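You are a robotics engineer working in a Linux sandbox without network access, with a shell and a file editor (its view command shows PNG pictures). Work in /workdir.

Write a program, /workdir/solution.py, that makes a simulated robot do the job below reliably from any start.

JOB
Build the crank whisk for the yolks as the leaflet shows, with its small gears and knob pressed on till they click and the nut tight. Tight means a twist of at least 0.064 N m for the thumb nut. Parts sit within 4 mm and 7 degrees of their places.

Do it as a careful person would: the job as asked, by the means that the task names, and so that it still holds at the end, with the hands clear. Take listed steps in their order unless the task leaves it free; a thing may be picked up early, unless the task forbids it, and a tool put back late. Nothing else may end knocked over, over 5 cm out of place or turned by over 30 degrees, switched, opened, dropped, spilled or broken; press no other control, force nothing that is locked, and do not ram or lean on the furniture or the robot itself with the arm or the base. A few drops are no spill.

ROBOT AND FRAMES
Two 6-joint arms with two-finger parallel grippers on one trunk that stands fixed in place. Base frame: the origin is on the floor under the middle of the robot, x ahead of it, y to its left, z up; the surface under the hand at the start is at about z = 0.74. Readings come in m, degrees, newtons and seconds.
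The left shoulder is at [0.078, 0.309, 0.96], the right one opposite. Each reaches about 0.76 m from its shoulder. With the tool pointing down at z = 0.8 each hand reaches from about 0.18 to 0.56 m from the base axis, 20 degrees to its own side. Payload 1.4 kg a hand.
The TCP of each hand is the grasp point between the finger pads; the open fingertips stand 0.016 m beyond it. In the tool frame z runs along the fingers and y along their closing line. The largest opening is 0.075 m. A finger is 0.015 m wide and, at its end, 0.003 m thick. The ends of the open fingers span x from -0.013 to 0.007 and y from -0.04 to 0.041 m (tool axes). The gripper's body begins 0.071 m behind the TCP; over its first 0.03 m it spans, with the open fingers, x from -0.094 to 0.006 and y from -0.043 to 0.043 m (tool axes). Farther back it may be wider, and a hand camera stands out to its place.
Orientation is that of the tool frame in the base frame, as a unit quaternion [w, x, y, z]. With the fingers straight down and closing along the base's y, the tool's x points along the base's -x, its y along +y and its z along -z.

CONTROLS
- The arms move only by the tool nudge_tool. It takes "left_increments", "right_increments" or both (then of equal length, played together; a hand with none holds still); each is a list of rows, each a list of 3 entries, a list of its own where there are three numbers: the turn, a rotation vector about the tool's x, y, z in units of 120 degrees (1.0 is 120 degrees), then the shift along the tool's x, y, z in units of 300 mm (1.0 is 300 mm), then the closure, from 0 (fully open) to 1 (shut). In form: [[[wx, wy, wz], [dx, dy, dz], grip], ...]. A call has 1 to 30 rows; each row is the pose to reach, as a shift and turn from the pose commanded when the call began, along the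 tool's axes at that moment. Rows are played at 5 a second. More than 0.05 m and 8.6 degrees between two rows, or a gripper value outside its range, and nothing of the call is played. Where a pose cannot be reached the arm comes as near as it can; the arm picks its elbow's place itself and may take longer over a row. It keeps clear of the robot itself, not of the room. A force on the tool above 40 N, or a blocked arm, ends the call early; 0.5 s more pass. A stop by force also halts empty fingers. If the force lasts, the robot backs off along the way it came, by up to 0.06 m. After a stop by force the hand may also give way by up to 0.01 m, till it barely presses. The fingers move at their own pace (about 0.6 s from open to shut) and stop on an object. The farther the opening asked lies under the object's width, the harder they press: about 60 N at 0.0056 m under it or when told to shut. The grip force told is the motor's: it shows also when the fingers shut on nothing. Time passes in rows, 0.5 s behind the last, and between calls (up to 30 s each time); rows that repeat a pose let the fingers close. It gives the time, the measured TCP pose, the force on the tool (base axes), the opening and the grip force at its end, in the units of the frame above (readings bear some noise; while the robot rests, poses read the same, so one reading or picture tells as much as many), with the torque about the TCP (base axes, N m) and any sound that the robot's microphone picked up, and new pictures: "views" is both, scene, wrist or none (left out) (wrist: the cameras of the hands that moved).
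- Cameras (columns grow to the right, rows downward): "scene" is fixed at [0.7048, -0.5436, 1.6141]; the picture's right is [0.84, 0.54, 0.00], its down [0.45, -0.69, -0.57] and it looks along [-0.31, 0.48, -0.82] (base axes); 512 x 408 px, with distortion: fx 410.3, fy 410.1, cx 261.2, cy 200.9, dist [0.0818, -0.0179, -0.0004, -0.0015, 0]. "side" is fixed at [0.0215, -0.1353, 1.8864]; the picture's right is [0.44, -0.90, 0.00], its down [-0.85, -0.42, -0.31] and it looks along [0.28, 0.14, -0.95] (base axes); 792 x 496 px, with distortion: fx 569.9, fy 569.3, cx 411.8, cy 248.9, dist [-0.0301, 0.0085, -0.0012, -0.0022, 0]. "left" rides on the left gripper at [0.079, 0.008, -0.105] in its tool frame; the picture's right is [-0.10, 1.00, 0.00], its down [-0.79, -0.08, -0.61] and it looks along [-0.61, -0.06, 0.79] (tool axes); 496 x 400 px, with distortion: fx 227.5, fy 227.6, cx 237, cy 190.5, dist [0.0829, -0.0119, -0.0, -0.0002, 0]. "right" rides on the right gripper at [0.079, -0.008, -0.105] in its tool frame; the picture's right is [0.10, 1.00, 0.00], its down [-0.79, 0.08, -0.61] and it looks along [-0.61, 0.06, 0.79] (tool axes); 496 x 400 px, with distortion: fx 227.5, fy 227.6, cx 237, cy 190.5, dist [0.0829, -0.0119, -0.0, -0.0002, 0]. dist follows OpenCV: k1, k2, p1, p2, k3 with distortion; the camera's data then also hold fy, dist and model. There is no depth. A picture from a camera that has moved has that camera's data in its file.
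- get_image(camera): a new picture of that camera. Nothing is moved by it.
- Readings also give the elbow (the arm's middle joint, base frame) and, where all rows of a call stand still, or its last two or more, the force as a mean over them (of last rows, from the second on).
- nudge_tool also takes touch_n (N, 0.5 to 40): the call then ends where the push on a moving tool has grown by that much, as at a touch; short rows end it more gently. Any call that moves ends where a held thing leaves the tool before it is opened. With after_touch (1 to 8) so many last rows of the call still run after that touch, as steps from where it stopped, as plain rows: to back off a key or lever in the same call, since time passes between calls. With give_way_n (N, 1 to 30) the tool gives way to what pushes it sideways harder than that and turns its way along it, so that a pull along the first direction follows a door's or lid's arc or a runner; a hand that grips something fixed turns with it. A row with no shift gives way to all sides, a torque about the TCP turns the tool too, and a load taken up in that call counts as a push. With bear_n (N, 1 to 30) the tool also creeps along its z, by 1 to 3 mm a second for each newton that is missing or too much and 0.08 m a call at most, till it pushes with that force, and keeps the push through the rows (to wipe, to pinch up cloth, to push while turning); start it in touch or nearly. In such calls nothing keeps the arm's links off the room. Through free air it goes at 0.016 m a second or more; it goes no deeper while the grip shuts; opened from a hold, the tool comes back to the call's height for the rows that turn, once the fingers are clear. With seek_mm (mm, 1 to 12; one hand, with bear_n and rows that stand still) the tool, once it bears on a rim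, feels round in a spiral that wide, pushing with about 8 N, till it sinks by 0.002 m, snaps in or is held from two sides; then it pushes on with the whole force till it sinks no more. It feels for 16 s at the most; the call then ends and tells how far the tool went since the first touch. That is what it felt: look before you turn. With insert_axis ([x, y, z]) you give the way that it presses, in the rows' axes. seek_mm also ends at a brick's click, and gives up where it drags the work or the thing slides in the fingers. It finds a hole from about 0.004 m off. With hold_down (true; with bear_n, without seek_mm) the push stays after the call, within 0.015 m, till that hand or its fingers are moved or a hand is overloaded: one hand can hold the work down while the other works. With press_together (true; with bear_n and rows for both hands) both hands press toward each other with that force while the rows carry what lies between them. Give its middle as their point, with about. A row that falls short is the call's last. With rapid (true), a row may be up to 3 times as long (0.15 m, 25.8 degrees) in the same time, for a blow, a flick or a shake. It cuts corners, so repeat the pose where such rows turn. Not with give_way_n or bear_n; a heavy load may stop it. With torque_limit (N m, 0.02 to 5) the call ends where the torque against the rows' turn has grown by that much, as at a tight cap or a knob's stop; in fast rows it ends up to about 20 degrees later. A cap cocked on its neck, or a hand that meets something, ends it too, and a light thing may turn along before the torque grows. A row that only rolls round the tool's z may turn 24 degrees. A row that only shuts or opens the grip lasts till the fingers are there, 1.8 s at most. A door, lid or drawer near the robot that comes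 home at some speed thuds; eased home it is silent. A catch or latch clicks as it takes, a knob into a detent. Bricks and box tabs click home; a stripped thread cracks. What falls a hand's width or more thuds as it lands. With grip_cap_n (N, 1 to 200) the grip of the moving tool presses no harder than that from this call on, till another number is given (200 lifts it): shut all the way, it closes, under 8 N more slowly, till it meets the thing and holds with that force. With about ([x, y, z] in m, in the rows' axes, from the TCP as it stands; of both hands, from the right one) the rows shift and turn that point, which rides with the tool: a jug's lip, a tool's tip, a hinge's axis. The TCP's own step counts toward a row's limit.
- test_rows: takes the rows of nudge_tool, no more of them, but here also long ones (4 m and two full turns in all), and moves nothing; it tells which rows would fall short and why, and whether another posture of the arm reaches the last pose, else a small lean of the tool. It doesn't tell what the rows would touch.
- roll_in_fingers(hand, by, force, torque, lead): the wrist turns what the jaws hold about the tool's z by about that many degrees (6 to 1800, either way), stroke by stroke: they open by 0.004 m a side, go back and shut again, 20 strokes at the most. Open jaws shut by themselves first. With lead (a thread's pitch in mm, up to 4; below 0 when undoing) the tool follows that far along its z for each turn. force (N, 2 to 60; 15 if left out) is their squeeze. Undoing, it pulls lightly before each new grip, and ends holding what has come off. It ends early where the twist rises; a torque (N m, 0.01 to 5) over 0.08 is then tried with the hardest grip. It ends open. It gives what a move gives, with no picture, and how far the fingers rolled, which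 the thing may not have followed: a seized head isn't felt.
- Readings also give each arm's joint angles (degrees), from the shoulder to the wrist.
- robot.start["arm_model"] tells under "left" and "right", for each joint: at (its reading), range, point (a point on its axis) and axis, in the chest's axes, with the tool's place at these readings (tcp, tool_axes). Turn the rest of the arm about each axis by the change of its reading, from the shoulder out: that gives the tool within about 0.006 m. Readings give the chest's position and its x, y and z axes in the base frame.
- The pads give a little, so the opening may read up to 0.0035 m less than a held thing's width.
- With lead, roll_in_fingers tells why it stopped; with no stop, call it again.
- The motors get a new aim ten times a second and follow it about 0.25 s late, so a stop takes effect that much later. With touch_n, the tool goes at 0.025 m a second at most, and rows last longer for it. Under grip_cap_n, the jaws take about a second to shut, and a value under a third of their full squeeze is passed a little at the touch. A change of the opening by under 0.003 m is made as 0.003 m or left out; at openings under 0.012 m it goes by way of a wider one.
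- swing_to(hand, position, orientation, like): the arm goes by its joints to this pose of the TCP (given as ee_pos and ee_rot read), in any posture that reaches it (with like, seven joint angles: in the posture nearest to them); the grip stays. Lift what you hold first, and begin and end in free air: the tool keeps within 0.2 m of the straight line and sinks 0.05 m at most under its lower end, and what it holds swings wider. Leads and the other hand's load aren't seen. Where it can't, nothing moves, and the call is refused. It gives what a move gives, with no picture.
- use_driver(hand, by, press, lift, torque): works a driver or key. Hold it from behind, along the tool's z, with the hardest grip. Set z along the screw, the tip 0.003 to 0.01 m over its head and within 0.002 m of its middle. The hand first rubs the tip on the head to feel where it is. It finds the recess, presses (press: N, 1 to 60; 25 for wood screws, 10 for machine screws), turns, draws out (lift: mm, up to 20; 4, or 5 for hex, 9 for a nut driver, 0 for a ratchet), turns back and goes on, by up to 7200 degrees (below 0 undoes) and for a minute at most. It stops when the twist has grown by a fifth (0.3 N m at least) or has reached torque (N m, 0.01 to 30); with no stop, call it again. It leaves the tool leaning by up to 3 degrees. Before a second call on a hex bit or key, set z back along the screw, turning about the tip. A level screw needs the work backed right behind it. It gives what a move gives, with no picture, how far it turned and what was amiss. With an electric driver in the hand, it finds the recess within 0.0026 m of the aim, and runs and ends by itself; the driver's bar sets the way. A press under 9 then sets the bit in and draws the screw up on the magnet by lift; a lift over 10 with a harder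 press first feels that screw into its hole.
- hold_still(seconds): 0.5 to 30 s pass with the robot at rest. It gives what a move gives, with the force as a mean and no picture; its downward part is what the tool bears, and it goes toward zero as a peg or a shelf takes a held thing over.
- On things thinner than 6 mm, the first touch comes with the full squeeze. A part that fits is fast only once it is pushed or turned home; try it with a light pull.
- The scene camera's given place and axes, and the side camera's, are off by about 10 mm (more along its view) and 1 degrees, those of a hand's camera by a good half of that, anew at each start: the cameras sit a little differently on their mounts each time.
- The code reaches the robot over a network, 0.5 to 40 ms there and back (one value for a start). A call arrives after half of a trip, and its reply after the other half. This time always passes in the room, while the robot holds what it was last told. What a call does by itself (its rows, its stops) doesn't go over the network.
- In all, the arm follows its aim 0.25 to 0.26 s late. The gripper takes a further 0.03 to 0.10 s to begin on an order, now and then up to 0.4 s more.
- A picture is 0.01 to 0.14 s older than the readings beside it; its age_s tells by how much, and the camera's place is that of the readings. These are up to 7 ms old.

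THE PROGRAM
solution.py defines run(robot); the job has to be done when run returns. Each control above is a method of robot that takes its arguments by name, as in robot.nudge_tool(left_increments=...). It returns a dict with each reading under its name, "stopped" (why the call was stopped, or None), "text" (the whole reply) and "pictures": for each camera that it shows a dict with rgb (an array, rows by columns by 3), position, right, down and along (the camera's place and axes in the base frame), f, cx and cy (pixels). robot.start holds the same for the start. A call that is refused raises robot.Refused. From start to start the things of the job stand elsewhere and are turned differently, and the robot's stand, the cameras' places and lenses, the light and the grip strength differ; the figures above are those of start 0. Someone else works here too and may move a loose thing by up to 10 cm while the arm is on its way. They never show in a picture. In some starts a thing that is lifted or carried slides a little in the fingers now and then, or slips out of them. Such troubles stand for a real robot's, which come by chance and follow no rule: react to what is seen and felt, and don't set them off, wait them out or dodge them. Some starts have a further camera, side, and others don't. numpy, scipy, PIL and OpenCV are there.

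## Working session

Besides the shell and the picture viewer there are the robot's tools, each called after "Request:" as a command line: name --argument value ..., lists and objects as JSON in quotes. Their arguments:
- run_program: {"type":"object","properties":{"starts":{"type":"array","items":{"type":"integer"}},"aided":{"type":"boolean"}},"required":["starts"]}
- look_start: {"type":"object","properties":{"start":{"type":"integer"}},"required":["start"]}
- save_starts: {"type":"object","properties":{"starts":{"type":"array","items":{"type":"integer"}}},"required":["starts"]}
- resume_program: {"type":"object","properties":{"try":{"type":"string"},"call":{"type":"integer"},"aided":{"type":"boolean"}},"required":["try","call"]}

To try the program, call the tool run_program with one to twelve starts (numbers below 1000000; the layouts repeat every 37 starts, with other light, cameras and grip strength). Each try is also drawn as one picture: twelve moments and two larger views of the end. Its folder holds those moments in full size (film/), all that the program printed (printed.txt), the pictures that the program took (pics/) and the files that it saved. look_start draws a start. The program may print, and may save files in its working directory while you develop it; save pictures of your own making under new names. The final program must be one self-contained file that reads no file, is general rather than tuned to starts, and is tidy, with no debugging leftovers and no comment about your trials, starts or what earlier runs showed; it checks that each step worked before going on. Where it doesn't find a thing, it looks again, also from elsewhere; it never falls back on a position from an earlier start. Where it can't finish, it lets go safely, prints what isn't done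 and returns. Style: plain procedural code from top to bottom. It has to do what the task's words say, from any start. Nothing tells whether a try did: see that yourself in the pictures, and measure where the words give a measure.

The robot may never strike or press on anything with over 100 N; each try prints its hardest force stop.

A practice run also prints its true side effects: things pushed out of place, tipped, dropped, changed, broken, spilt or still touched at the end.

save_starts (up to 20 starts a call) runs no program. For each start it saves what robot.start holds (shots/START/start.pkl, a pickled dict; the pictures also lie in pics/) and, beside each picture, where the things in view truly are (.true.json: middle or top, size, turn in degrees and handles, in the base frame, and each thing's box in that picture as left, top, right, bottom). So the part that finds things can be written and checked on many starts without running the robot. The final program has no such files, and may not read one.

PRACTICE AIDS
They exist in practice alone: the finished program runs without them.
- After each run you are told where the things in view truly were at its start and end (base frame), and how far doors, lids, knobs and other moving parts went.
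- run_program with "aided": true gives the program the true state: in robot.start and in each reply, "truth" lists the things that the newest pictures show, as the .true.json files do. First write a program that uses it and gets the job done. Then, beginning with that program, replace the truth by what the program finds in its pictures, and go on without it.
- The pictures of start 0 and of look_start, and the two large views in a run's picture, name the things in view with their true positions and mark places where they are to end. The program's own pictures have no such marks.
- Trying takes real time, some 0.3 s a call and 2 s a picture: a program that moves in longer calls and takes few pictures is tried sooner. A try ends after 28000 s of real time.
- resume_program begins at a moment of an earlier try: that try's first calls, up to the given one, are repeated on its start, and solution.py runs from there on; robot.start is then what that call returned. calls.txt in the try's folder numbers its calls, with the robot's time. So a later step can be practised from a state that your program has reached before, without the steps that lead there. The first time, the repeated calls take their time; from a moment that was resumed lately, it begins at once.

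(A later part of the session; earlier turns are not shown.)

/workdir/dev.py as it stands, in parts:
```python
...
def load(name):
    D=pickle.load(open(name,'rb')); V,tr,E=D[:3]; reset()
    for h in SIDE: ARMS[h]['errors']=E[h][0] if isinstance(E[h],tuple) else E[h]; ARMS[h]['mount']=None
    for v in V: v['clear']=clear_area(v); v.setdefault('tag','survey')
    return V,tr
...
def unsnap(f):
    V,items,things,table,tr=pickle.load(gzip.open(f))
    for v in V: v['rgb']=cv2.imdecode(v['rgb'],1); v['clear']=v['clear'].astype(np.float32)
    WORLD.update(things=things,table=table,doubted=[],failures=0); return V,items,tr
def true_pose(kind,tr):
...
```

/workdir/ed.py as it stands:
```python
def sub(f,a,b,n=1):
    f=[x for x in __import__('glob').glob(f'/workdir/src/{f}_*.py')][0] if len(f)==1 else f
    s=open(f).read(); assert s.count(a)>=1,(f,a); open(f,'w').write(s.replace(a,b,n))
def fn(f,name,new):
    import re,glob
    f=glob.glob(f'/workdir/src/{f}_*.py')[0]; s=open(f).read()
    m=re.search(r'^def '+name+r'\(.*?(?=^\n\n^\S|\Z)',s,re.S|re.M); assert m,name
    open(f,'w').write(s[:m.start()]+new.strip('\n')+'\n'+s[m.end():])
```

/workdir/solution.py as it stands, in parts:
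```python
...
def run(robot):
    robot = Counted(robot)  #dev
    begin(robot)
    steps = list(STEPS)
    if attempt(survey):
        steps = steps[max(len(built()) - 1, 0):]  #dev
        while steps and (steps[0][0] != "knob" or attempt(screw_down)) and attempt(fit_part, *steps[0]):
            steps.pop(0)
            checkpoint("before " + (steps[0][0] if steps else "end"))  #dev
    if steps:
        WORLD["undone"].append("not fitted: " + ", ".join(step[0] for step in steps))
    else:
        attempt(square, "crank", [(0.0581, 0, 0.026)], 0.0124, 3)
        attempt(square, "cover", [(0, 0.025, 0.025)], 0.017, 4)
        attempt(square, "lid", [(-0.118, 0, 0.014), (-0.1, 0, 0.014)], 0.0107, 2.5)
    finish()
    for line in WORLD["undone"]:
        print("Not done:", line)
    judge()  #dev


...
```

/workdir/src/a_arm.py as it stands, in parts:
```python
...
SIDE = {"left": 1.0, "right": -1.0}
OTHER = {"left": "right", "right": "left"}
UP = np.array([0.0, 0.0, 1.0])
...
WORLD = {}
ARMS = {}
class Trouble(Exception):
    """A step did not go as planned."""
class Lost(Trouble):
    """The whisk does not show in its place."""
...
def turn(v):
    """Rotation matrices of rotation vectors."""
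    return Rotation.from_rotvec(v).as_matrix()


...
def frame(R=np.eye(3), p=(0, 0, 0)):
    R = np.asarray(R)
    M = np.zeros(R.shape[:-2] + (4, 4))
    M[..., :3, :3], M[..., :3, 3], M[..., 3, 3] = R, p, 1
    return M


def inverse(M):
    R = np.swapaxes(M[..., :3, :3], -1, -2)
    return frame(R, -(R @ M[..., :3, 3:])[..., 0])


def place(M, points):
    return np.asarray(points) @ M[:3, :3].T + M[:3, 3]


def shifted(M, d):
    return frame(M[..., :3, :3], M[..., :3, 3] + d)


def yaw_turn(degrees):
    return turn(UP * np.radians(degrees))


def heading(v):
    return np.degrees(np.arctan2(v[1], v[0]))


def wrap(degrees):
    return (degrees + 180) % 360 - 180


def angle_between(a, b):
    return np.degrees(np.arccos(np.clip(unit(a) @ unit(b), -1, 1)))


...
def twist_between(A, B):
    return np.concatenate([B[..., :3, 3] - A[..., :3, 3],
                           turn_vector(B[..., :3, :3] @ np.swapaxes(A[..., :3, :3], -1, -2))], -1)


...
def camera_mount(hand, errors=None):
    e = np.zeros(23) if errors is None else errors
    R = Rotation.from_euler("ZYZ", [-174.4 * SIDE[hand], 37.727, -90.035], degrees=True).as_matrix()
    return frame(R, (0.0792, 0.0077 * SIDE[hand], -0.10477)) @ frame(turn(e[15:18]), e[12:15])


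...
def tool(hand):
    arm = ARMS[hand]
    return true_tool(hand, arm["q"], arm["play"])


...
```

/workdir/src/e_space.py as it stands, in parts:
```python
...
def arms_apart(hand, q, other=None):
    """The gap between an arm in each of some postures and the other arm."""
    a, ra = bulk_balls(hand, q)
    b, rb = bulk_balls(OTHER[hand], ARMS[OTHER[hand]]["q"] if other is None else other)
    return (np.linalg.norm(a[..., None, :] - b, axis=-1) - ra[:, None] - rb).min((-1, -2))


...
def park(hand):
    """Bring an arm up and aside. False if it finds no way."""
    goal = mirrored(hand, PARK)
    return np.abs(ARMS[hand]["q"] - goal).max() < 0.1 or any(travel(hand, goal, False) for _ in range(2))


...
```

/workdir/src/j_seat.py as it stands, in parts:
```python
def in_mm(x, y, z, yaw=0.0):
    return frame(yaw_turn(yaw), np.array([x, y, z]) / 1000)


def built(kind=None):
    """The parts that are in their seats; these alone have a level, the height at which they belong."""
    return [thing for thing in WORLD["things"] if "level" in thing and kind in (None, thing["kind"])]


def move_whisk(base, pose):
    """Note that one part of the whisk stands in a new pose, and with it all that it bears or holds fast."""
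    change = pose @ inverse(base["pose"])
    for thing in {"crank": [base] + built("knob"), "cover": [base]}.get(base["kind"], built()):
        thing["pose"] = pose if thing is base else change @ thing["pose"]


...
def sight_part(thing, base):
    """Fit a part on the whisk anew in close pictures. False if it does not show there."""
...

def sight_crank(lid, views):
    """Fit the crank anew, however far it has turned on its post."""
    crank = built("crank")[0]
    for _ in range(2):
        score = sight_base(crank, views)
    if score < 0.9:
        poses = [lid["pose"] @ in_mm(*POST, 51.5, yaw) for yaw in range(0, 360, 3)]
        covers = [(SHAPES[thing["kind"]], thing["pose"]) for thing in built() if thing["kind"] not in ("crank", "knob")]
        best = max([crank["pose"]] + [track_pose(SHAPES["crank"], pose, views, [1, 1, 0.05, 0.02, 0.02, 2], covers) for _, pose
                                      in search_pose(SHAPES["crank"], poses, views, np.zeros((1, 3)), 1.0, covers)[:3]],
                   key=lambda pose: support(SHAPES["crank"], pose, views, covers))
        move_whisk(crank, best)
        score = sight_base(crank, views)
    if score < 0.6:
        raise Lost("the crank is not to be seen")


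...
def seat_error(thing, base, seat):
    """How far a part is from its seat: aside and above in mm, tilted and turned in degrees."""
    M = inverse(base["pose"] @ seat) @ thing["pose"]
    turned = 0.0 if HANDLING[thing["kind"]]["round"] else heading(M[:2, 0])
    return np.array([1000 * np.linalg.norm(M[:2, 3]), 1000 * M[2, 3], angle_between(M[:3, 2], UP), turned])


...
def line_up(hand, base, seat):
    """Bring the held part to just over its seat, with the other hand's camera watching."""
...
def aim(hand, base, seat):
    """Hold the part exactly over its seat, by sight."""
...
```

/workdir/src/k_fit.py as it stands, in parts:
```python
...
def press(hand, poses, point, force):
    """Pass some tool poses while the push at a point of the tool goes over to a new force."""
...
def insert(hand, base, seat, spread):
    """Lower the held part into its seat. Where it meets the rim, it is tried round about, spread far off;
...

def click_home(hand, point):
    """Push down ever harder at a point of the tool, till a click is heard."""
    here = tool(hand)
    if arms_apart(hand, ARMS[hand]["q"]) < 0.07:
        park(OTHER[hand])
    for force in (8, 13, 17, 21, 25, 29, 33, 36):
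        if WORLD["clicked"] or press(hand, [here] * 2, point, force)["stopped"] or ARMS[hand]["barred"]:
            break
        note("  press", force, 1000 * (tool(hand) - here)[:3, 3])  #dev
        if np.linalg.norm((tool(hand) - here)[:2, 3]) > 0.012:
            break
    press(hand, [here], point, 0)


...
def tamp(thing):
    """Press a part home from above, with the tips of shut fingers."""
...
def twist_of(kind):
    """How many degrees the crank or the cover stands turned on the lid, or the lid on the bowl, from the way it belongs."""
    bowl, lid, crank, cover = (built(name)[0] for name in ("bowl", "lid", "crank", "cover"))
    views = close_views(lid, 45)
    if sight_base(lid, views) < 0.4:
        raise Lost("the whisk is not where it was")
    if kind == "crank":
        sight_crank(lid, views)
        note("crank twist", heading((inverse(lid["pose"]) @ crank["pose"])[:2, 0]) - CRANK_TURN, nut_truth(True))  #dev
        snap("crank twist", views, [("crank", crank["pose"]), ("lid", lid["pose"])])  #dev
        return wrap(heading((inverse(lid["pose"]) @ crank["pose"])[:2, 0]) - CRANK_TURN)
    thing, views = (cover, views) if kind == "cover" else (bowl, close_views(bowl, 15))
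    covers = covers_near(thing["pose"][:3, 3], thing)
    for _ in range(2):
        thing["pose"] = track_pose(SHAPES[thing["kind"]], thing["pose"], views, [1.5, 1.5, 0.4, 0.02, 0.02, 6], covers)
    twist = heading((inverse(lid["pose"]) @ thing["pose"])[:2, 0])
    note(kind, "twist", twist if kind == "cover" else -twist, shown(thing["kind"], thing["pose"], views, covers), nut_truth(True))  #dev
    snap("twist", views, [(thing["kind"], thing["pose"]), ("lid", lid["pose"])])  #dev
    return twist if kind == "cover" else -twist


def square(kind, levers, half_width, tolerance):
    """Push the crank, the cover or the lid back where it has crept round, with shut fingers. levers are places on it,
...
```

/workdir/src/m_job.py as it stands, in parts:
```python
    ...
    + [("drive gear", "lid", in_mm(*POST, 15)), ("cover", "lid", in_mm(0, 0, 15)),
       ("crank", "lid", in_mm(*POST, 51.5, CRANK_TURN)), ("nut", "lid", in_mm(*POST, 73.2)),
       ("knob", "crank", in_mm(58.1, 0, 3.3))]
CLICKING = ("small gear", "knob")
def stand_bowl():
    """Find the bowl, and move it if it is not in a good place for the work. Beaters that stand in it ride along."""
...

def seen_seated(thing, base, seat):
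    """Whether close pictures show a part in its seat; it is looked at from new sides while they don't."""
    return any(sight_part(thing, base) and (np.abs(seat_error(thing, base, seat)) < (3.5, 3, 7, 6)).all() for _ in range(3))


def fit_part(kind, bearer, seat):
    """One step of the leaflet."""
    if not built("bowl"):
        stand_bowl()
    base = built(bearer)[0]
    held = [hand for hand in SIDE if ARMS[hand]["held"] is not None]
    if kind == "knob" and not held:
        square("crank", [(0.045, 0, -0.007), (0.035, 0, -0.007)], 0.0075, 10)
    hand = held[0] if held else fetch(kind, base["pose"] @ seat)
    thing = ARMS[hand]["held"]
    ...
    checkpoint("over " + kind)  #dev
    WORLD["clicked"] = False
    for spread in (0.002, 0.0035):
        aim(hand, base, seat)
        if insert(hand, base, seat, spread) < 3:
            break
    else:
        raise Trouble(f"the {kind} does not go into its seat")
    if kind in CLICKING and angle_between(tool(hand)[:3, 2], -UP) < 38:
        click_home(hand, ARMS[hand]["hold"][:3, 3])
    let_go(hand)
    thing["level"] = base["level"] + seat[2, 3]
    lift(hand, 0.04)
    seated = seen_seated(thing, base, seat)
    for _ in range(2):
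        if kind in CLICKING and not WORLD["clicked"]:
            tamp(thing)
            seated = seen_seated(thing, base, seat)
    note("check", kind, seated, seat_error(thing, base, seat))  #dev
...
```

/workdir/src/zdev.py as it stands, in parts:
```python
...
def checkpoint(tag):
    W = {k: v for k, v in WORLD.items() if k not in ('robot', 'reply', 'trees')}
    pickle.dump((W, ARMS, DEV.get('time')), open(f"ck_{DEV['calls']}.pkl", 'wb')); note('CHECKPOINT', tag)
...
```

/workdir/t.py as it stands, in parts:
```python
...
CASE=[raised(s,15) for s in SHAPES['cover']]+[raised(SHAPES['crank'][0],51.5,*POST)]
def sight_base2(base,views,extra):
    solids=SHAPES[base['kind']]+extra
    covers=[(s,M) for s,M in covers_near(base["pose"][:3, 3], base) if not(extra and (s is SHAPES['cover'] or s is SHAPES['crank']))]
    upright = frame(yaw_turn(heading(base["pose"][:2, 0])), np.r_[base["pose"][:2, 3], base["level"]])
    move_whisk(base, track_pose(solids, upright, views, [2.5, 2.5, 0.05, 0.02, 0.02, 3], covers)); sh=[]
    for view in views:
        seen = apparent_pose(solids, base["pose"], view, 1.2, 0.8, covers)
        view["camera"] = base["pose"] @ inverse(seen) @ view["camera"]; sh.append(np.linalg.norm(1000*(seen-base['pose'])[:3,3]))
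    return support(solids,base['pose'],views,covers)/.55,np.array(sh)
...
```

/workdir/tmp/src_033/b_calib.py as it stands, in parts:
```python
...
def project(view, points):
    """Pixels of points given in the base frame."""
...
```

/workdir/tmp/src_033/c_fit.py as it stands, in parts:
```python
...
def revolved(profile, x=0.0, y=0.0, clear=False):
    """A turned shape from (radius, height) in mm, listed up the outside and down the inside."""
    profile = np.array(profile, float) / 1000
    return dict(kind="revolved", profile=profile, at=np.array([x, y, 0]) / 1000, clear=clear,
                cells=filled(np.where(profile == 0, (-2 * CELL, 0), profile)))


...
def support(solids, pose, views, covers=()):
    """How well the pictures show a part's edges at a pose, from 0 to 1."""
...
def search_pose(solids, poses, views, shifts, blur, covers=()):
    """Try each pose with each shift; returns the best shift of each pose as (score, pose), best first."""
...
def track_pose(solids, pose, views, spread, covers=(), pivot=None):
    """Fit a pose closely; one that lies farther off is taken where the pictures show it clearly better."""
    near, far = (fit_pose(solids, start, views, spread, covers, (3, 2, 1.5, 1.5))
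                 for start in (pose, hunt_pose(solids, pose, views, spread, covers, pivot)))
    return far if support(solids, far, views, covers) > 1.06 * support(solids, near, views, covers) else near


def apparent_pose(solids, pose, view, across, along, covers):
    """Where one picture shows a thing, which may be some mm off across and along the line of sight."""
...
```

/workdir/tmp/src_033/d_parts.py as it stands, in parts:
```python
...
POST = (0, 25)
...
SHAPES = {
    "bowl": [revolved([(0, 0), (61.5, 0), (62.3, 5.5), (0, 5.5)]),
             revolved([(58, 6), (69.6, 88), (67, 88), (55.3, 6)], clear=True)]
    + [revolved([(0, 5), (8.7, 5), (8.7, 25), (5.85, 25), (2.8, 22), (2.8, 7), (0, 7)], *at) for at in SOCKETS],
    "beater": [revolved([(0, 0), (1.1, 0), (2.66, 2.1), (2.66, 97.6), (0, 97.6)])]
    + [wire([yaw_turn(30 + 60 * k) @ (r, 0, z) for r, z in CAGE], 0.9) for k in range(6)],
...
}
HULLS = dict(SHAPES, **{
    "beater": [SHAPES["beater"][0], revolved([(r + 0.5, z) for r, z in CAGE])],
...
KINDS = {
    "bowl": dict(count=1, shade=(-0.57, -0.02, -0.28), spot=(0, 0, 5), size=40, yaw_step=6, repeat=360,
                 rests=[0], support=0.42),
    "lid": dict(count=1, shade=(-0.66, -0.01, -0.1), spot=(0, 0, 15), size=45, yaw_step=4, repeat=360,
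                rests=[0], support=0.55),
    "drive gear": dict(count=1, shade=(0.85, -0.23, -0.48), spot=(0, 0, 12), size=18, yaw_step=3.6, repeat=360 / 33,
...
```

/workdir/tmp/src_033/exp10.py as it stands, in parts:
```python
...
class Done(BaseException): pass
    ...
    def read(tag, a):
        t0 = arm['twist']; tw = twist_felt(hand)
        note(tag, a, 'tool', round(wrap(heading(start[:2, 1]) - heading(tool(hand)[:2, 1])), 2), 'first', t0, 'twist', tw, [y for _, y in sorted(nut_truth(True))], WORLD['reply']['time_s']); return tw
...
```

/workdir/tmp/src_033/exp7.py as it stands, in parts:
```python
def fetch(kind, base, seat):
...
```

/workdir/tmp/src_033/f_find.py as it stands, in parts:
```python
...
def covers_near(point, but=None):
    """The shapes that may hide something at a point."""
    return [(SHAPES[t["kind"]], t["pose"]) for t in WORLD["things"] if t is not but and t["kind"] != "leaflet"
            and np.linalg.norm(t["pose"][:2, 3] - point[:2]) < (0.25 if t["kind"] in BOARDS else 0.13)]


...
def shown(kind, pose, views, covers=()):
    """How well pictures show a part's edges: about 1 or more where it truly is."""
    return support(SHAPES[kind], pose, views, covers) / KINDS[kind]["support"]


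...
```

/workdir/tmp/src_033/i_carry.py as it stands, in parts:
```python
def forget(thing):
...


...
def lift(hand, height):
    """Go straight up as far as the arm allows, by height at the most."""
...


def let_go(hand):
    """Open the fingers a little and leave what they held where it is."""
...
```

```bash
cd /workdir && cp -r src tmp/src_037 && cat > e.py <<'E'
from ed import *
sub('d','''HULLS = dict(SHAPES, **{''','''# Under the clear cover the lid is told by its own edges together with those of the cover and the crank's hub.
CASINGS = {"cover": [revolved(1000 * solid["profile"] + (0, 15), *1000 * solid["at"][:2], solid["clear"]) for solid in SHAPES["cover"]],
           "crank": [revolved(1000 * SHAPES["crank"][0]["profile"] + (0, 51.5), *POST)]}
HULLS = dict(SHAPES, **{''')
fn('j','sight_base','''def align_views(solids, pose, views, doubt, covers):
    """Correct each camera's place, which may be some mm off, by where it shows a thing."""
    shifts = []  #dev
    for view in views:
        seen = apparent_pose(solids, pose, view, doubt, 0.7 * doubt, covers)
        view["camera"] = pose @ inverse(seen) @ view["camera"]
        shifts.append((1000 * (seen - pose)[:3, 3]).round(1).tolist())  #dev
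    return shifts  #dev


def sight_base(base, views):
    """Fit a part of the whisk anew, and correct each camera's place by it. Returns how well it shows."""
    if base["kind"] == "crank":
        return sight_crank(views) if sight_base(built("lid")[0], views) > 0.4 else 0.0
    casings = [kind for kind in CASINGS if built(kind) and base["kind"] == "lid"]
    solids = sum((CASINGS[kind] for kind in casings), SHAPES[base["kind"]])
    covers = [cover for cover in covers_near(base["pose"][:3, 3], base) if not any(cover[0] is SHAPES[kind] for kind in casings)]
    before = base["pose"]  #dev
    upright = frame(yaw_turn(heading(base["pose"][:2, 0])), np.r_[base["pose"][:2, 3], base["level"]])
    move_whisk(base, track_pose(solids, upright, views, [2.5, 2.5, 0.05, 0.02, 0.02, 3], covers))
    shifts = (  #dev
    align_views(solids, base["pose"], views, 1.2, covers)
    )  #dev
    note("  base", base["kind"], support(solids, base["pose"], views, covers) / KINDS[base["kind"]]["support"], (twist_between(before, base["pose"]) * np.r_[[1000] * 3, [57.3] * 3])[[0, 1, 5]], shifts)  #dev
    return support(solids, base["pose"], views, covers) / KINDS[base["kind"]]["support"]
''')
fn('j','sight_crank','''def sight_crank(views):
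    """Fit the crank anew, however far it has turned on the lid's post. Returns how well it shows."""
    crank, solids = built("crank")[0], SHAPES["crank"]
    post, own = built("lid")[0]["pose"] @ in_mm(*POST, 51.5), frame(crank["pose"][:3, :3])
    covers = covers_near(post[:3, 3], crank)
    spread, start = [0.6, 0.6, 0.3, 0.8, 0.8, 2.5], shifted(own, post[:3, 3])
    pose = track_pose(solids, start, views, spread, covers)
    if shown("crank", pose, views, covers) < 0.85:
        covers = [cover for cover in covers if cover[0] is not SHAPES["knob"] or not built("knob")]
        poses = [shifted(frame(yaw_turn(yaw)) @ own, post[:3, 3]) for yaw in range(0, 360, 3)]
        others = [track_pose(solids, other, views, spread, covers)
                  for _, other in search_pose(solids, poses, views, np.zeros((1, 3)), 1.0, covers)[:3]]
        pose = max([pose] + others, key=lambda option: support(solids, option, views, covers) * (1.1 if option is pose else 1))
    move_whisk(crank, pose)
    shifts = (  #dev
    align_views(solids, pose, views, 0.8, covers)
    )  #dev
    note("  base crank", np.array([shown("crank", pose, [v], covers) for v in views]), Rotation.from_matrix((inverse(post) @ pose)[:3, :3]).as_euler("ZYX", degrees=True), shifts)  #dev
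    return shown("crank", pose, views, covers)
''')
sub('k','''    if sight_base(lid, views) < 0.4:
        raise Lost("the whisk is not where it was")
    if kind == "crank":
        sight_crank(lid, views)
''','''    if sight_base(lid, views) < 0.4 or kind == "crank" and min(sight_crank(views), sight_crank(views)) < 0.6:
        raise Lost("the whisk is not where it was")
    if kind == "crank":
''')
E
python e.py && cat > t2.py <<'E'
from dev import *
from t import fresh
import t
LOG=[]
def note(*a): LOG.append(a)
def fresh(f):
    V,items,tr=unsnap(f); d=os.path.dirname(f); ck=sorted(glob.glob(d+'/ck_*.pkl'))[0]; A=pickle.load(open(ck,'rb'))[1]
    for v in V: v['camera']=v['tool']@camera_mount(v['hand'],A[v['hand']]['errors'])
    return V,items,tr
import dev; dev.note=note
for d in sorted(sum([glob.glob('runs/'+a) for a in sys.argv[1:]],[])):
  rel=None
  F=sorted(glob.glob(f'{d}/s*_seatknob.pgz')); pre=[f for f in sorted(glob.glob(f'{d}/s*_cranktwist.pgz')) if F and f<F[0]]
  for f in pre[-1:]+F:
    V,items,tr=unsnap(f); lid,crank=built('lid')[0],built('crank')[0]
    peg=lambda: place(crank['pose'],np.array([.0581,0,.018]))
    old=[project(v,peg()) for v in V]
    V,items,tr=fresh(f); lid,crank=built('lid')[0],built('crank')[0]
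    crank['pose']=lid['pose']@rel if rel is not None else crank['pose']@frame(turn(np.radians([0,2,0])))
    t0=time.time(); s=sight_base(crank,V)
    if 'twist' in f: sight_crank(V)
    rel=inverse(lid['pose'])@crank['pose']
    dv=np.array([np.linalg.norm(project(v,peg())-o)*np.linalg.norm(peg()-v['camera'][:3,3])/.2275 for v,o in zip(V,old)])
    T={t['name']:t['yaw'] for t in tr}
    print(f[5:26],LOG[-1][1],LOG[-1][2].round(1),np.linalg.norm(LOG[-1][3],axis=1).round(1),f"true {wrap(T.get('crank arm',np.nan)-T.get('gear lid',np.nan))} peg moved {dv.round(1)} {time.time()-t0:.1f}s")
E
python t2.py '037_*'
```

```text
037_start34/s1865_cra [1.17 1.19] [-54.3   2.1  -0.4] [0.2 0.4] true -54.0 peg moved [0.5 0.6] 2.2s
037_start34/s1939_sea [0.97 1.14] [-54.1   2.4  -0.3] [0.3 0.4] true -54.0 peg moved [3.  1.4] 1.7s
037_start34/s1949_sea [1.01 1.11] [-53.9   2.4  -0.1] [0.1 0.3] true -54.0 peg moved [2.8 0.3] 1.7s
037_start34/s1975_sea [0.98 1.09] [-52.1   2.1  -1.1] [0.2 0.3] true -52.0 peg moved [2.9 1.9] 1.6s
037_start35/s1443_cra [1.04 1.24] [-54.4   1.7  -0.3] [0.1 0.3] true -53.0 peg moved [0.2 0.3] 2.0s
037_start35/s1476_sea [1.35 0.93] [-54.2   1.3   0.1] [0.1 0.1] true -53.0 peg moved [0.4 0.6] 1.7s
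037_start35/s1488_sea [1.29 0.89] [-53.9   1.1  -0. ] [0.2 0.2] true -53.0 peg moved [0.4 0.1] 1.7s
037_start35/s1506_sea [1.32 0.95] [-53.3   1.8   0.2] [0.2 0.6] true -53.0 peg moved [0.9 4.1] 1.6s
037_start45/s1783_cra [1.01 0.9 ] [-56.7   2.2  -0.7] [0.4 0.1] true -56.0 peg moved [1.1 1.8] 2.0s
037_start45/s1820_sea [1.24 1.1 ] [-56.5   2.4  -0.1] [0.7 0.4] true -56.0 peg moved [1.1 2.1] 1.6s
037_start45/s1830_sea [1.19 1.04] [-57.    1.7  -1.2] [0.1 0.4] true -56.0 peg moved [1.6 1.6] 1.7s
037_start45/s1856_sea [1.28 1.21] [-56.4   2.4   0.1] [0.  0.2] true -56.0 peg moved [1.9 2.2] 1.7s
037_start46/s1432_cra [1.01 1.18] [-56.6   2.2  -0.5] [0.1 0.1] true -57.0 peg moved [0.4 0.4] 2.2s
037_start46/s1463_sea [1.18 1.07] [-58.    2.2   0.1] [0.1 0.3] true -57.0 peg moved [1.  7.3] 1.7s
037_start46/s1475_sea [1.32 0.93] [-57.5   2.1  -0.6] [0.1 0.1] true -57.0 peg moved [ 1.2 10.6] 1.7s
037_start46/s1481_sea [1.33 0.97] [-57.7   2.1  -1.3] [0.2 0.1] true -57.0 peg moved [ 1.3 14.6] 1.7s
037_start46/s1485_sea [1.31 1.01] [-57.9   2.1  -1.6] [0.2 0.1] true -57.0 peg moved [ 1.2 14.4] 1.6s
037_start46/s1509_sea [1.15 0.93] [-59.3   2.5  -2.4] [0.1 0.4] true -58.0 peg moved [ 2.7 22.6] 1.5s
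037_start47/s1350_cra [1.25 1.12] [-58.    2.1  -0. ] [0.3 0.3] true -58.0 peg moved [0.8 0.5] 2.0s
037_start47/s1397_sea [1.29 1.06] [-57.7   2.   -0. ] [0.3 0.1] true -58.0 peg moved [0.5 2.7] 1.6s
037_start47/s1411_sea [1.12 0.85] [-57.7   2.1   0.4] [0.2 0.2] true -58.0 peg moved [0.6 0.3] 1.8s
037_start47/s1435_sea [1.19 1.08] [-57.6   1.7   0.6] [0.1 0.2] true -57.0 peg moved [0.5 3.2] 1.7s
037_start48/s1389_cra [1.31 1.02] [-56.    2.9  -0.1] [0.1 0.1] true -55.0 peg moved [0.6 1.8] 2.1s
037_start48/s1416_sea [1.25 1.23] [-55.2   2.1   1.6] [0.2 0.2] true -55.0 peg moved [1.8 1.6] 1.7s
037_start48/s1428_sea [1.24 1.23] [-55.7   2.2   1.3] [0.1 0.1] true -55.0 peg moved [0.8 1.8] 1.7s
037_start48/s1452_sea [1.11 1.09] [-56.6   2.1   1.2] [0.2 0.2] true -54.0 peg moved [3.9 4.5] 1.7s
037_start50/s1444_cra [1.17 1.13] [-56.4   1.    0. ] [0.4 0.3] true -57.0 peg moved [0.6 0.4] 2.0s
037_start50/s1483_sea [1.24 1.18] [-56.2   0.4   1.2] [0.6 0.4] true -57.0 peg moved [1.3 1.9] 1.6s
037_start50/s1495_sea [1.22 1.17] [-56.2   0.7   0.8] [2.2 0.2] true -57.0 peg moved [1.1 1.7] 1.6s
037_start50/s1499_sea [1.35 1.18] [-56.3   0.4   1.5] [1.6 0.4] true -57.0 peg moved [0.4 1.6] 1.6s
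037_start50/s1503_sea [1.27 1.21] [-56.3   0.6   1.3] [0.6 0.3] true -57.0 peg moved [1.2 1.1] 1.6s
037_start50/s1541_sea [1.29 0.86] [-55.2   1.2   2.9] [0.4 0.3] true -55.0 peg moved [2.3 0.7] 1.6s
037_start50/s1545_sea [1.32 1.12] [-56.    1.2   3.3] [0.3 0.3] true -57.0 peg moved [1.9 0.6] 1.7s
037_start50/s1573_sea [1.28 0.92] [-56.5   1.6   4.3] [0.5 0.5] true -57.0 peg moved [3.8 5.5] 1.7s
037_start6/s1975_cran [1.13 1.24] [-51.4   1.   -0.7] [0.2 0.1] true -52.0 peg moved [0.3 0.4] 2.0s
037_start6/s2057_seat [1.29 1.15] [-51.5   1.   -0.5] [0.  0.1] true -52.0 peg moved [0.5 0.7] 1.6s
037_start6/s2065_seat [1.31 1.1 ] [-51.4   0.9  -0.2] [0.  0.3] true -52.0 peg moved [0.5 1. ] 1.7s
037_start6/s2091_seat [1.34 1.06] [-50.3   1.9  -0.4] [0.2 0.4] true -51.0 peg moved [1.4 1.9] 1.6s
```

```bash
cd /workdir && sed -i "s/^def fresh(f):/def fresh(f):\n    pass/; " t2.py && python - <<'E'
s=open('/workdir/dev.py').read()
s=s.replace("    WORLD.update(things=things,table=table,doubted=[],failures=0); return V,items,tr","    WORLD.update(things=things,table=table,doubted=[],failures=0); [t.setdefault('level',t['pose'][2,3]) for t in things if t.get('built')]; return V,items,tr")
open('/workdir/dev.py','w').write(s)
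E
python t2.py '033_*' '030_*' | awk '{print}' | cut -c1-120 | grep -v "^$" | awk 'NR%2==0'
```

```text
030_start17/s0923_sea [1.36 1.23] [-56.    1.8  -0. ] [0.1 0.2] true -54.0 peg moved [1.9 0.8] 1.6s
030_start17/s0932_sea [1.18 1.17] [-55.9   1.8  -0.8] [0.6 0.2] true -54.0 peg moved [2.  0.7] 1.5s
030_start17/s0947_sea [1.32 1.16] [-54.9   2.9  -1.7] [0.5 0.4] true -53.0 peg moved [1.1 0.7] 1.7s
030_start18/s1066_sea [0.92 1.11] [-55.9   2.3  -1. ] [0.4 0.4] true -55.0 peg moved [0.8 2. ] 1.7s
030_start18/s1083_sea [1.08 1.12] [-52.    1.8  -0.1] [1.  0.2] true -52.0 peg moved [2.3 2. ] 1.7s
030_start19/s1111_sea [1.08 1.03] [-53.3   0.7   0. ] [0.2 0.2] true -53.0 peg moved [0.3 0.3] 1.8s
030_start26/s1114_sea [1.27 1.21] [-55.5   2.3  -0.4] [1.3 0.3] true -55.0 peg moved [0.5 0.5] 1.9s
030_start26/s1132_sea [1.31 1.22] [-55.6   3.   -0.9] [0.6 0.5] true -54.0 peg moved [0.6 2.8] 1.7s
030_start27/s1208_sea [1.07 1.18] [-57.4   2.7   0. ] [0.  0.2] true -58.0 peg moved [2.6 0.6] 2.0s
030_start27/s1222_sea [1.1  1.01] [-59.8   3.8  -0. ] [0.1 1.1] true -60.0 peg moved [2.8 2.6] 1.9s
030_start28/s0840_sea [1.24 1.07] [-56.5   0.6  -0.2] [2.7 0.2] true -56.0 peg moved [0.8 0.3] 1.7s
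030_start28/s0855_sea [1.24 1.25] [-56.6   1.9  -0.4] [0.4 0.3] true -55.0 peg moved [0.1 3.9] 1.7s
030_start29/s1110_sea [1.28 1.34] [-57.9   2.8  -1. ] [0.5 0.2] true -57.0 peg moved [2.2 1.3] 1.6s
030_start29/s1118_sea [1.24 1.36] [-57.6   2.6  -0.8] [0.2 0.2] true -57.0 peg moved [2.4 1.2] 1.7s
030_start30/s0887_sea [1.32 0.91] [-49.8   1.8  -0.9] [0.4 0.9] true -51.0 peg moved [1.3 2.7] 1.7s
030_start30/s0908_sea [1.09 0.97] [-51.5   2.    1.2] [0.3 0.1] true -50.0 peg moved [2.9 0.5] 1.6s
030_start31/s1019_sea [1.27 1.13] [-55.9   2.3   0.4] [0.1 0.2] true -56.0 peg moved [1.  0.3] 1.6s
030_start32/s0925_sea [1.28 1.18] [-57.3   2.    0.3] [0.5 0.5] true -57.0 peg moved [1.9 0.9] 1.7s
030_start32/s0943_sea [1.32 1.23] [-57.3   2.2   0.9] [0.3 0.4] true -57.0 peg moved [3.6 2.6] 1.8s
033_start0/s0971_seat [1.01 1.2 ] [-57.6   0.7  -0.1] [0.1 0.3] true -58.0 peg moved [0.1 0.4] 1.8s
033_start0/s0992_seat [0.97 1.13] [-57.8   2.4  -0.4] [0.4 0.3] true -59.0 peg moved [0.6 1.3] 1.5s
033_start1/s0950_seat [1.36 1.1 ] [-54.2   2.6  -0.1] [2.2 0.2] true -54.0 peg moved [1.1 0.5] 1.5s
033_start3/s0972_seat [1.24 1.12] [-53.    1.2   0.4] [3.4 0.4] true -52.0 peg moved [1.6 0.7] 1.7s
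033_start3/s0980_seat [1.39 1.1 ] [-52.9   1.2   0.9] [3.1 0.3] true -52.0 peg moved [1.3 0.6] 2.0s
033_start3/s1000_seat [1.36 1.29] [-53.4   3.4   1.6] [3.3 0.1] true -52.0 peg moved [1.2 2. ] 2.0s
033_start33/s0896_sea [1.24 0.87] [-60.5   2.3   0.6] [0.2 0.4] true -58.0 peg moved [0.7 2. ] 1.9s
033_start34/s0835_sea [1.21 1.04] [-57.    2.6  -0.2] [4.2 0.1] true -57.0 peg moved [1.4 2.5] 1.8s
033_start34/s0849_sea [1.21 1.05] [-56.8   2.8   0.6] [0.5 0.4] true -57.0 peg moved [2.6 3.2] 1.7s
033_start34/s0865_sea [1.18 1.04] [-54.4   2.3   1.2] [0.4 0.2] true -53.0 peg moved [0.7 2.7] 1.7s
033_start35/s1022_sea [0.95 0.96] [-158.2    0.7   -0.4] [0.1 0.4] true -158.0 peg moved [82.9 97.9] 1.7s
033_start35/s1074_sea [0.91 1.11] [-158.4    0.5   -0.9] [0.1 0.2] true -158.0 peg moved [82.8 79.8] 1.8s
033_start35/s1126_sea [0.85 1.04] [-158.4    0.7   -1. ] [0.2 0.3] true -158.0 peg moved [ 76.7 112.7] 1.7s
033_start35/s1179_sea [1.03 0.96] [-158.4    0.6   -0.3] [0.7 0.5] true -158.0 peg moved [ 81.  102.4] 1.7s
033_start35/s1190_sea [0.91 0.98] [-158.8    0.8   -0.2] [0.2 0.2] true -158.0 peg moved [ 77.  102.3] 1.9s
033_start36/s1215_sea [1.11 1.08] [-57.3   2.2  -0.1] [0.3 0.2] true -57.0 peg moved [2.9 0.6] 1.7s
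033_start36/s1225_sea [1.12 1.11] [-56.9   2.3   0.4] [0.5 0.4] true -57.0 peg moved [4.1 0.7] 1.8s
033_start4/s1121_seat [1.06 0.99] [-56.8   0.7  -0.1] [0.4 0.6] true -57.0 peg moved [0.1 0.2] 1.8s
033_start4/s1129_seat [1.   1.01] [-56.7   0.7  -0.8] [0.2 0.7] true -57.0 peg moved [0.  0.2] 1.8s
033_start5/s0923_seat [0.77 1.04] [-58.7   2.   -0.4] [0.  0.7] true -57.0 peg moved [4.5 0.5] 1.8s
033_start5/s0931_seat [1.07 1.06] [-58.8   1.9  -0.2] [0.  0.8] true -57.0 peg moved [3.8 0.8] 1.7s
033_start6/s1979_seat [1.08 0.82] [-8.   2.9  0.6] [0.3 0.1] true -8.0 peg moved [ 30.6 102. ] 3.5s
033_start6/s2010_seat [1.24 1.06] [-8.   2.9  1.2] [0.2 0.4] true -8.0 peg moved [20.7 74.8] 1.7s
```

```bash
cd /workdir && grep -h "press 8 " runs/03[037]_start*/log.txt runs/029_start*/log.txt | sed 's/.*press 8 //; s/[][]//g' | awk '{print $3}' | sort -n | awk '{a[NR]=$1} END{print NR; for(i=1;i<=12;i++) printf "%s ", a[i]; print "...", a[int(NR/2)], a[NR]}'; grep -h "insert error" runs/037_start*/log.txt | sed 's/.*error //' | tr -d '[]' | awk '{print $2}' | sort -n | tr '\n' ' '
```

```text
112
-32.29 -26.92 -13.05 -12.43 -4.15 -3.62 -3.46 -3.08 -2.99 -2.97 -2.96 -2.75 ... -1.69 0.12
-1.63 -1.43 -1.4 -1.36 -1.15 -1.06 -0.92 -0.87 -0.77 -0.76 -0.75 -0.73 -0.73 -0.7 -0.62 -0.49 -0.49 -0.48 -0.46 -0.3 -0.17 -0.17 -0.14 -0.13 -0.13 -0.11 -0.03 -0. 0. 0.06 0.07 0.15 0.16 0.18 0.19 0.22 0.23 0.24 0.26 0.29 0.29 0.33 0.35 0.36 0.37 0.4 0.46 0.49 0.64 0.66 0.68 0.69 0.7 0.71 0.74 0.8 0.82 0.88 0.9 0.95 0.95 1.07 1.12 1.21 1.22 1.27 1.27 1.27 1.32 1.44 1.49 1.5 1.54 1.65 1.78 1.91 1.97 1.97 2.16 2.45 6.38 
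```

```bash
cd /workdir && cat > e.py <<'E'
from ed import *
sub('j','align_views(solids, pose, views, 0.8, covers)','align_views(solids, pose, views, 1.2, covers)')
fn('k','click_home','''def click_home(hand, point, most=36):
    """Push down ever harder at a point of the tool, up to some force, till a click is heard."""
    here, borne = tool(hand), True
    if arms_apart(hand, ARMS[hand]["q"]) < 0.07:
        park(OTHER[hand])
    for force in (8, 13, 17, 21, 25, 29, 33, 36):
        if force > most or WORLD["clicked"] or press(hand, [here] * 2, point, force)["stopped"] or ARMS[hand]["barred"]:
            break
        note("  press", force, 1000 * (tool(hand) - here)[:3, 3])  #dev
        borne = force > 8 or (tool(hand) - here)[2, 3] > -0.008
        if not borne or np.linalg.norm((tool(hand) - here)[:2, 3]) > 0.012:
            break
    press(hand, [here], point, 0)
    return borne
''')
sub('k','till a click is heard."""','till a click is heard.\n    False if the push meets nothing."""')
fn('m','seen_seated','''def seen_seated(thing, base, seat):
    """Whether close pictures show a part right in its seat; it is looked at from new sides while they don't.
    A part that does not show there at all counts as missing again."""
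    seen = False
    for _ in range(3):
        if sight_part(thing, base):
            seen = True
            if (np.abs(seat_error(thing, base, seat)) < (3.5, 3, 7, 6)).all():
                return True
    if not seen:
        forget(thing)
        raise Trouble(f"the {thing['kind']} is gone from its seat")
    return False
''')
sub('m','''    if kind in CLICKING and angle_between(tool(hand)[:3, 2], -UP) < 38:
        click_home(hand, ARMS[hand]["hold"][:3, 3])
''','''    upright = angle_between(tool(hand)[:3, 2], -UP) < 38
    if kind in CLICKING and not click_home(hand, ARMS[hand]["hold"][:3, 3], 36 if upright else 8):
        raise Trouble(f"the {kind} has missed its seat")
''')
sub('m','in_mm(*POST, 73.2)','in_mm(*POST, 73.5)')
E
python e.py; grep -n "def missing_kinds" -A6 src/*.py; grep -h "sight [a-z ]* 0\.[0-7]" runs/03[037]_start*/log.txt | cut -d']' -f2 | cut -c1-24 | sort | uniq | head -40
```

```text
src/f_find.py:250:def missing_kinds():
src/f_find.py-251-    known = [thing["kind"] for thing in WORLD["things"]]
src/f_find.py-252-    return [kind for kind, spec in KINDS.items() for _ in range(spec["count"] - known.count(kind))]
src/f_find.py-253-
src/f_find.py-254-
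src/f_find.py-255-def admit(fit, least):
src/f_find.py-256-    """Add a find to the known things if it is missing, well borne out, and lies in no other part."""
 sight knob 0.118 [58.34
 sight knob 0.151 [56.58
 sight knob 0.205 [54.48
 sight knob 0.223 [54.67
 sight knob 0.256 [56.74
 sight knob 0.286 [53.09
 sight knob 0.358 [57.15
 sight knob 0.491 [54.45
```

```bash
cd /workdir && cat > e.py <<'E'
from ed import *
fn('m','fit_part','''def place_part(kind, base, seat):
    """Bring a part into its seat and let it go there."""
    held = [hand for hand in SIDE if ARMS[hand]["held"] is not None]
    if kind == "knob" and not held:
        square("crank", [(0.045, 0, -0.007), (0.035, 0, -0.007)], 0.0075, 10)
    hand = held[0] if held else fetch(kind, base["pose"] @ seat)
    thing = ARMS[hand]["held"]
    line_up(hand, base, seat)
    checkpoint("over " + kind)  #dev
    WORLD["clicked"] = False
    for spread in (0.002, 0.0035):
        aim(hand, base, seat)
        if insert(hand, base, seat, spread) < 3:
            break
    else:
        raise Trouble(f"the {kind} does not go into its seat")
    upright = angle_between(tool(hand)[:3, 2], -UP) < 38
    if kind in CLICKING and not click_home(hand, ARMS[hand]["hold"][:3, 3], 36 if upright else 8):
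        raise Trouble(f"the {kind} has missed its seat")
    let_go(hand)
    thing.update(level=base["level"] + seat[2, 3], seat=seat)
    lift(hand, 0.04)


def fit_part(kind, bearer, seat):
    """One step of the leaflet: place a part unless it is there already, press it home if it is to click, and check it."""
    if not built("bowl"):
        stand_bowl()
    base = built(bearer)[0]
    if not any(np.array_equal(thing["seat"], seat) for thing in built(kind)):
        place_part(kind, base, seat)
    thing = next(thing for thing in built(kind) if np.array_equal(thing["seat"], seat))
    seated = seen_seated(thing, base, seat)
    for _ in range(2):
        if kind in CLICKING and not WORLD["clicked"]:
            tamp(thing)
            seated = seen_seated(thing, base, seat)
    note("check", kind, seated, seat_error(thing, base, seat))  #dev
    if not seated or (kind in CLICKING and not WORLD["clicked"]):
        WORLD["undone"].append(f"the {kind} may not be home")
''')
E
python e.py; grep -h "\] sight" runs/037_start*/log.txt | sed -E 's/.*sight ([a-z ]+) ([-0-9.]+) .*/\1:\2/' | awk -F: '{if(!($1 in m)||$2<m[$1])m[$1]=$2; s[$1]+=$2;n[$1]++} END{for(k in m) print k,m[k],s[k]/n[k],n[k]}'; W=200 ./L 037_start45 | grep -B6 -A10 "TROUBLE" | cut -c1-200 | head -70
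```

```text
nut 0.809 1.0536 25
lid 0.988 1.17425 8
small gear 1.926 2.26811 19
knob -0.09 1.01786 22
crank 1.185 1.32813 8
drive gear 1.461 1.64775 8
cover 1.319 1.53763 8
beater 0.892 1.09775 16
[177 102s] inspect small gear [2.38, 2.38] trust 2.378 moved [0.13 -0.31 -0.02] tilt 0.028
[187 104s] inspect small gear [2.29, 2.29] trust 2.291 moved [0.27 -0.03 -0. ] tilt 0.01
[191 104s] in sight 1.0
[191 104s] hover bowl 1.283 [0.13 -0.35 0.09]
[200 104s] gripped bowl gap 5.5 58.6 off [0.99 1.88 0.5 ]
[204 105s] > nudge stopped in row 8 (right hand): the held thing left the tool; the commanded pose is now the measured one
[204 105s] TROUBLE the right arm was stopped on its way: stopped in row 8 (right hand): the held thing left the tool; the commanded pose is now the measured one ['attempt', 'fit_part', 'stand_bowl', '
[233 115s] seek 0.17 [] {'bowl': ['b1.15']}
[239 117s] inspect drive gear [1.2, 1.37] trust 1.366 moved [0.19 -0.89 0.03] tilt 0.071
[245 118s] inspect knob [1.54, 1.54] trust 1.544 moved [0.39 0.32 0.28] tilt 81.541
[255 120s] inspect beater [1.23, 1.22] trust 1.228 moved [0.72 -0.66 -0.93] tilt 106.781
[263 124s] inspect bowl [1.26, 1.29] trust 1.286 moved [-0.42 0.98 0.31] tilt 9.144
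[271 128s] inspect bowl [1.2, 1.27] trust 1.267 moved [-0.36 -0.03 0.3 ] tilt 9.685
[271 129s] place 0.495 0.495 [0.4 -0.33] 30.0
[281 131s] inspect small gear [2.19, 2.19] trust 2.192 moved [-0.27 0.15 0.01] tilt 0.02
[287 133s] inspect small gear [2.28, 2.28] trust 2.284 moved [-0.31 -0.03 -0.02] tilt 0.031
[291 133s] in sight 1.0
--
[826 199s] inspect small gear [2.32, 2.32] trust 2.322 moved [0.21 1.04 -0.1 ] tilt 0.02
[826 201s] plan small gear right direct 3.647 cost 3.647 lean 0 take 0.992 own 1.755 
[830 201s] in sight 1.0
[830 201s] hover small gear 1.918 [0.28 -0.1 -0.12]
[847 201s] gripped small gear gap 20.6 56.4 off [-0.3 -0.7 -0.42]
[849 201s] > nudge stopped in row 6 (right hand): the held thing left the tool; the commanded pose is now the measured one
[849 201s] TROUBLE the small gear is not in the fingers ['attempt', 'fit_part', 'fetch', 'pick']
[870 205s] seek 0.17 [] {'small gear': ['s1.71']}
[876 207s] inspect small gear [2.34, 2.35] trust 2.35 moved [0.26 0.25 -0.03] tilt 0.011
[882 209s] inspect small gear [2.15, 2.15] trust 2.153 moved [-0.16 -0.28 0.02] tilt 0.003
[882 210s] plan small gear right direct 4.385 cost 4.385 lean 6 take 1.631 own 1.696 
[886 211s] in sight 1.0
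[886 211s] hover small gear 1.87 [0.33 -0.49 -0.09]
[899 211s] gripped small gear gap 20.3 55.2 off [-0.3 -0.27 -1.57]
[909 212s] base lid 1.266 [-0.37 -2.52 -1.74] [[0.1, 0.2, -0.2], [-0.7, 0.1, 0.6]]
[909 212s] hold small gear 1.953 [-1.14 -0.47 0.66 0.96 -0.35 -0.36]
[909 212s] room [33.67 30.75] [1.1] 1.57
--
[957 216s] CHECKPOINT before drive gear
[969 218s] inspect drive gear [1.36, 1.36] trust 1.364 moved [0.06 0.91 0.1 ] tilt 0.218
[969 219s] plan drive gear right direct 2.002 cost 2.002 lean 18 take 0.446 own 1.054 
[973 219s] in sight 0.75
[973 219s] hover drive gear 1.573 [0.59 0.26 -0.97]
[982 219s] gripped drive gear gap 19.4 57.8 off [-0.32 -0.16 -1.72]
[984 219s] TROUBLE the drive gear is not in the fingers ['attempt', 'fit_part', 'fetch', 'pick']
[1002 221s] seek 0.17 [] {'drive gear': ['d0.77']}
[1014 223s] inspect cover [1.25, 1.25] trust 1.254 moved [-0.79 0.44 0.21] tilt 0.195
[1020 224s] inspect drive gear [0.83, 1.54] trust 1.538 moved [-0.65 0.55 1.72] tilt 0.144
[1026 226s] inspect drive gear [1.33, 1.4] trust 1.402 moved [0.48 -0.29 0.08] tilt 0.113
[1026 227s] plan drive gear right direct 2.317 cost 2.317 lean 18 take 0.546 own 1.27 
[1036 227s] in sight 0.775
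[1036 227s] hover drive gear 1.581 [-0.46 0.74 -0.38]
[1053 228s] gripped drive gear gap 19.1 58.4 off [0.77 0.51 -0.43]
[1063 228s] base lid 1.095 [0.13 0.56 -0.09] [[-0.2, -0.1, -0.7], [-0.1, -0.2, -0.2]]
[1063 229s] hold drive gear 1.818 [-1.13 0.75 -0.23 -8.87 0.67 -25.12]
```

```bash
cd /workdir && cat > e.py <<'E'
from ed import *
sub('m','0.017, 4)','0.017, 3.5)')
sub('m','0.0107, 2.5)','0.0107, 2)')
E
python e.py; ./build.sh src/zdev.py && python -c "import ast;ast.parse(open('solution.py').read())"
```

```text
2887 solution.py
```

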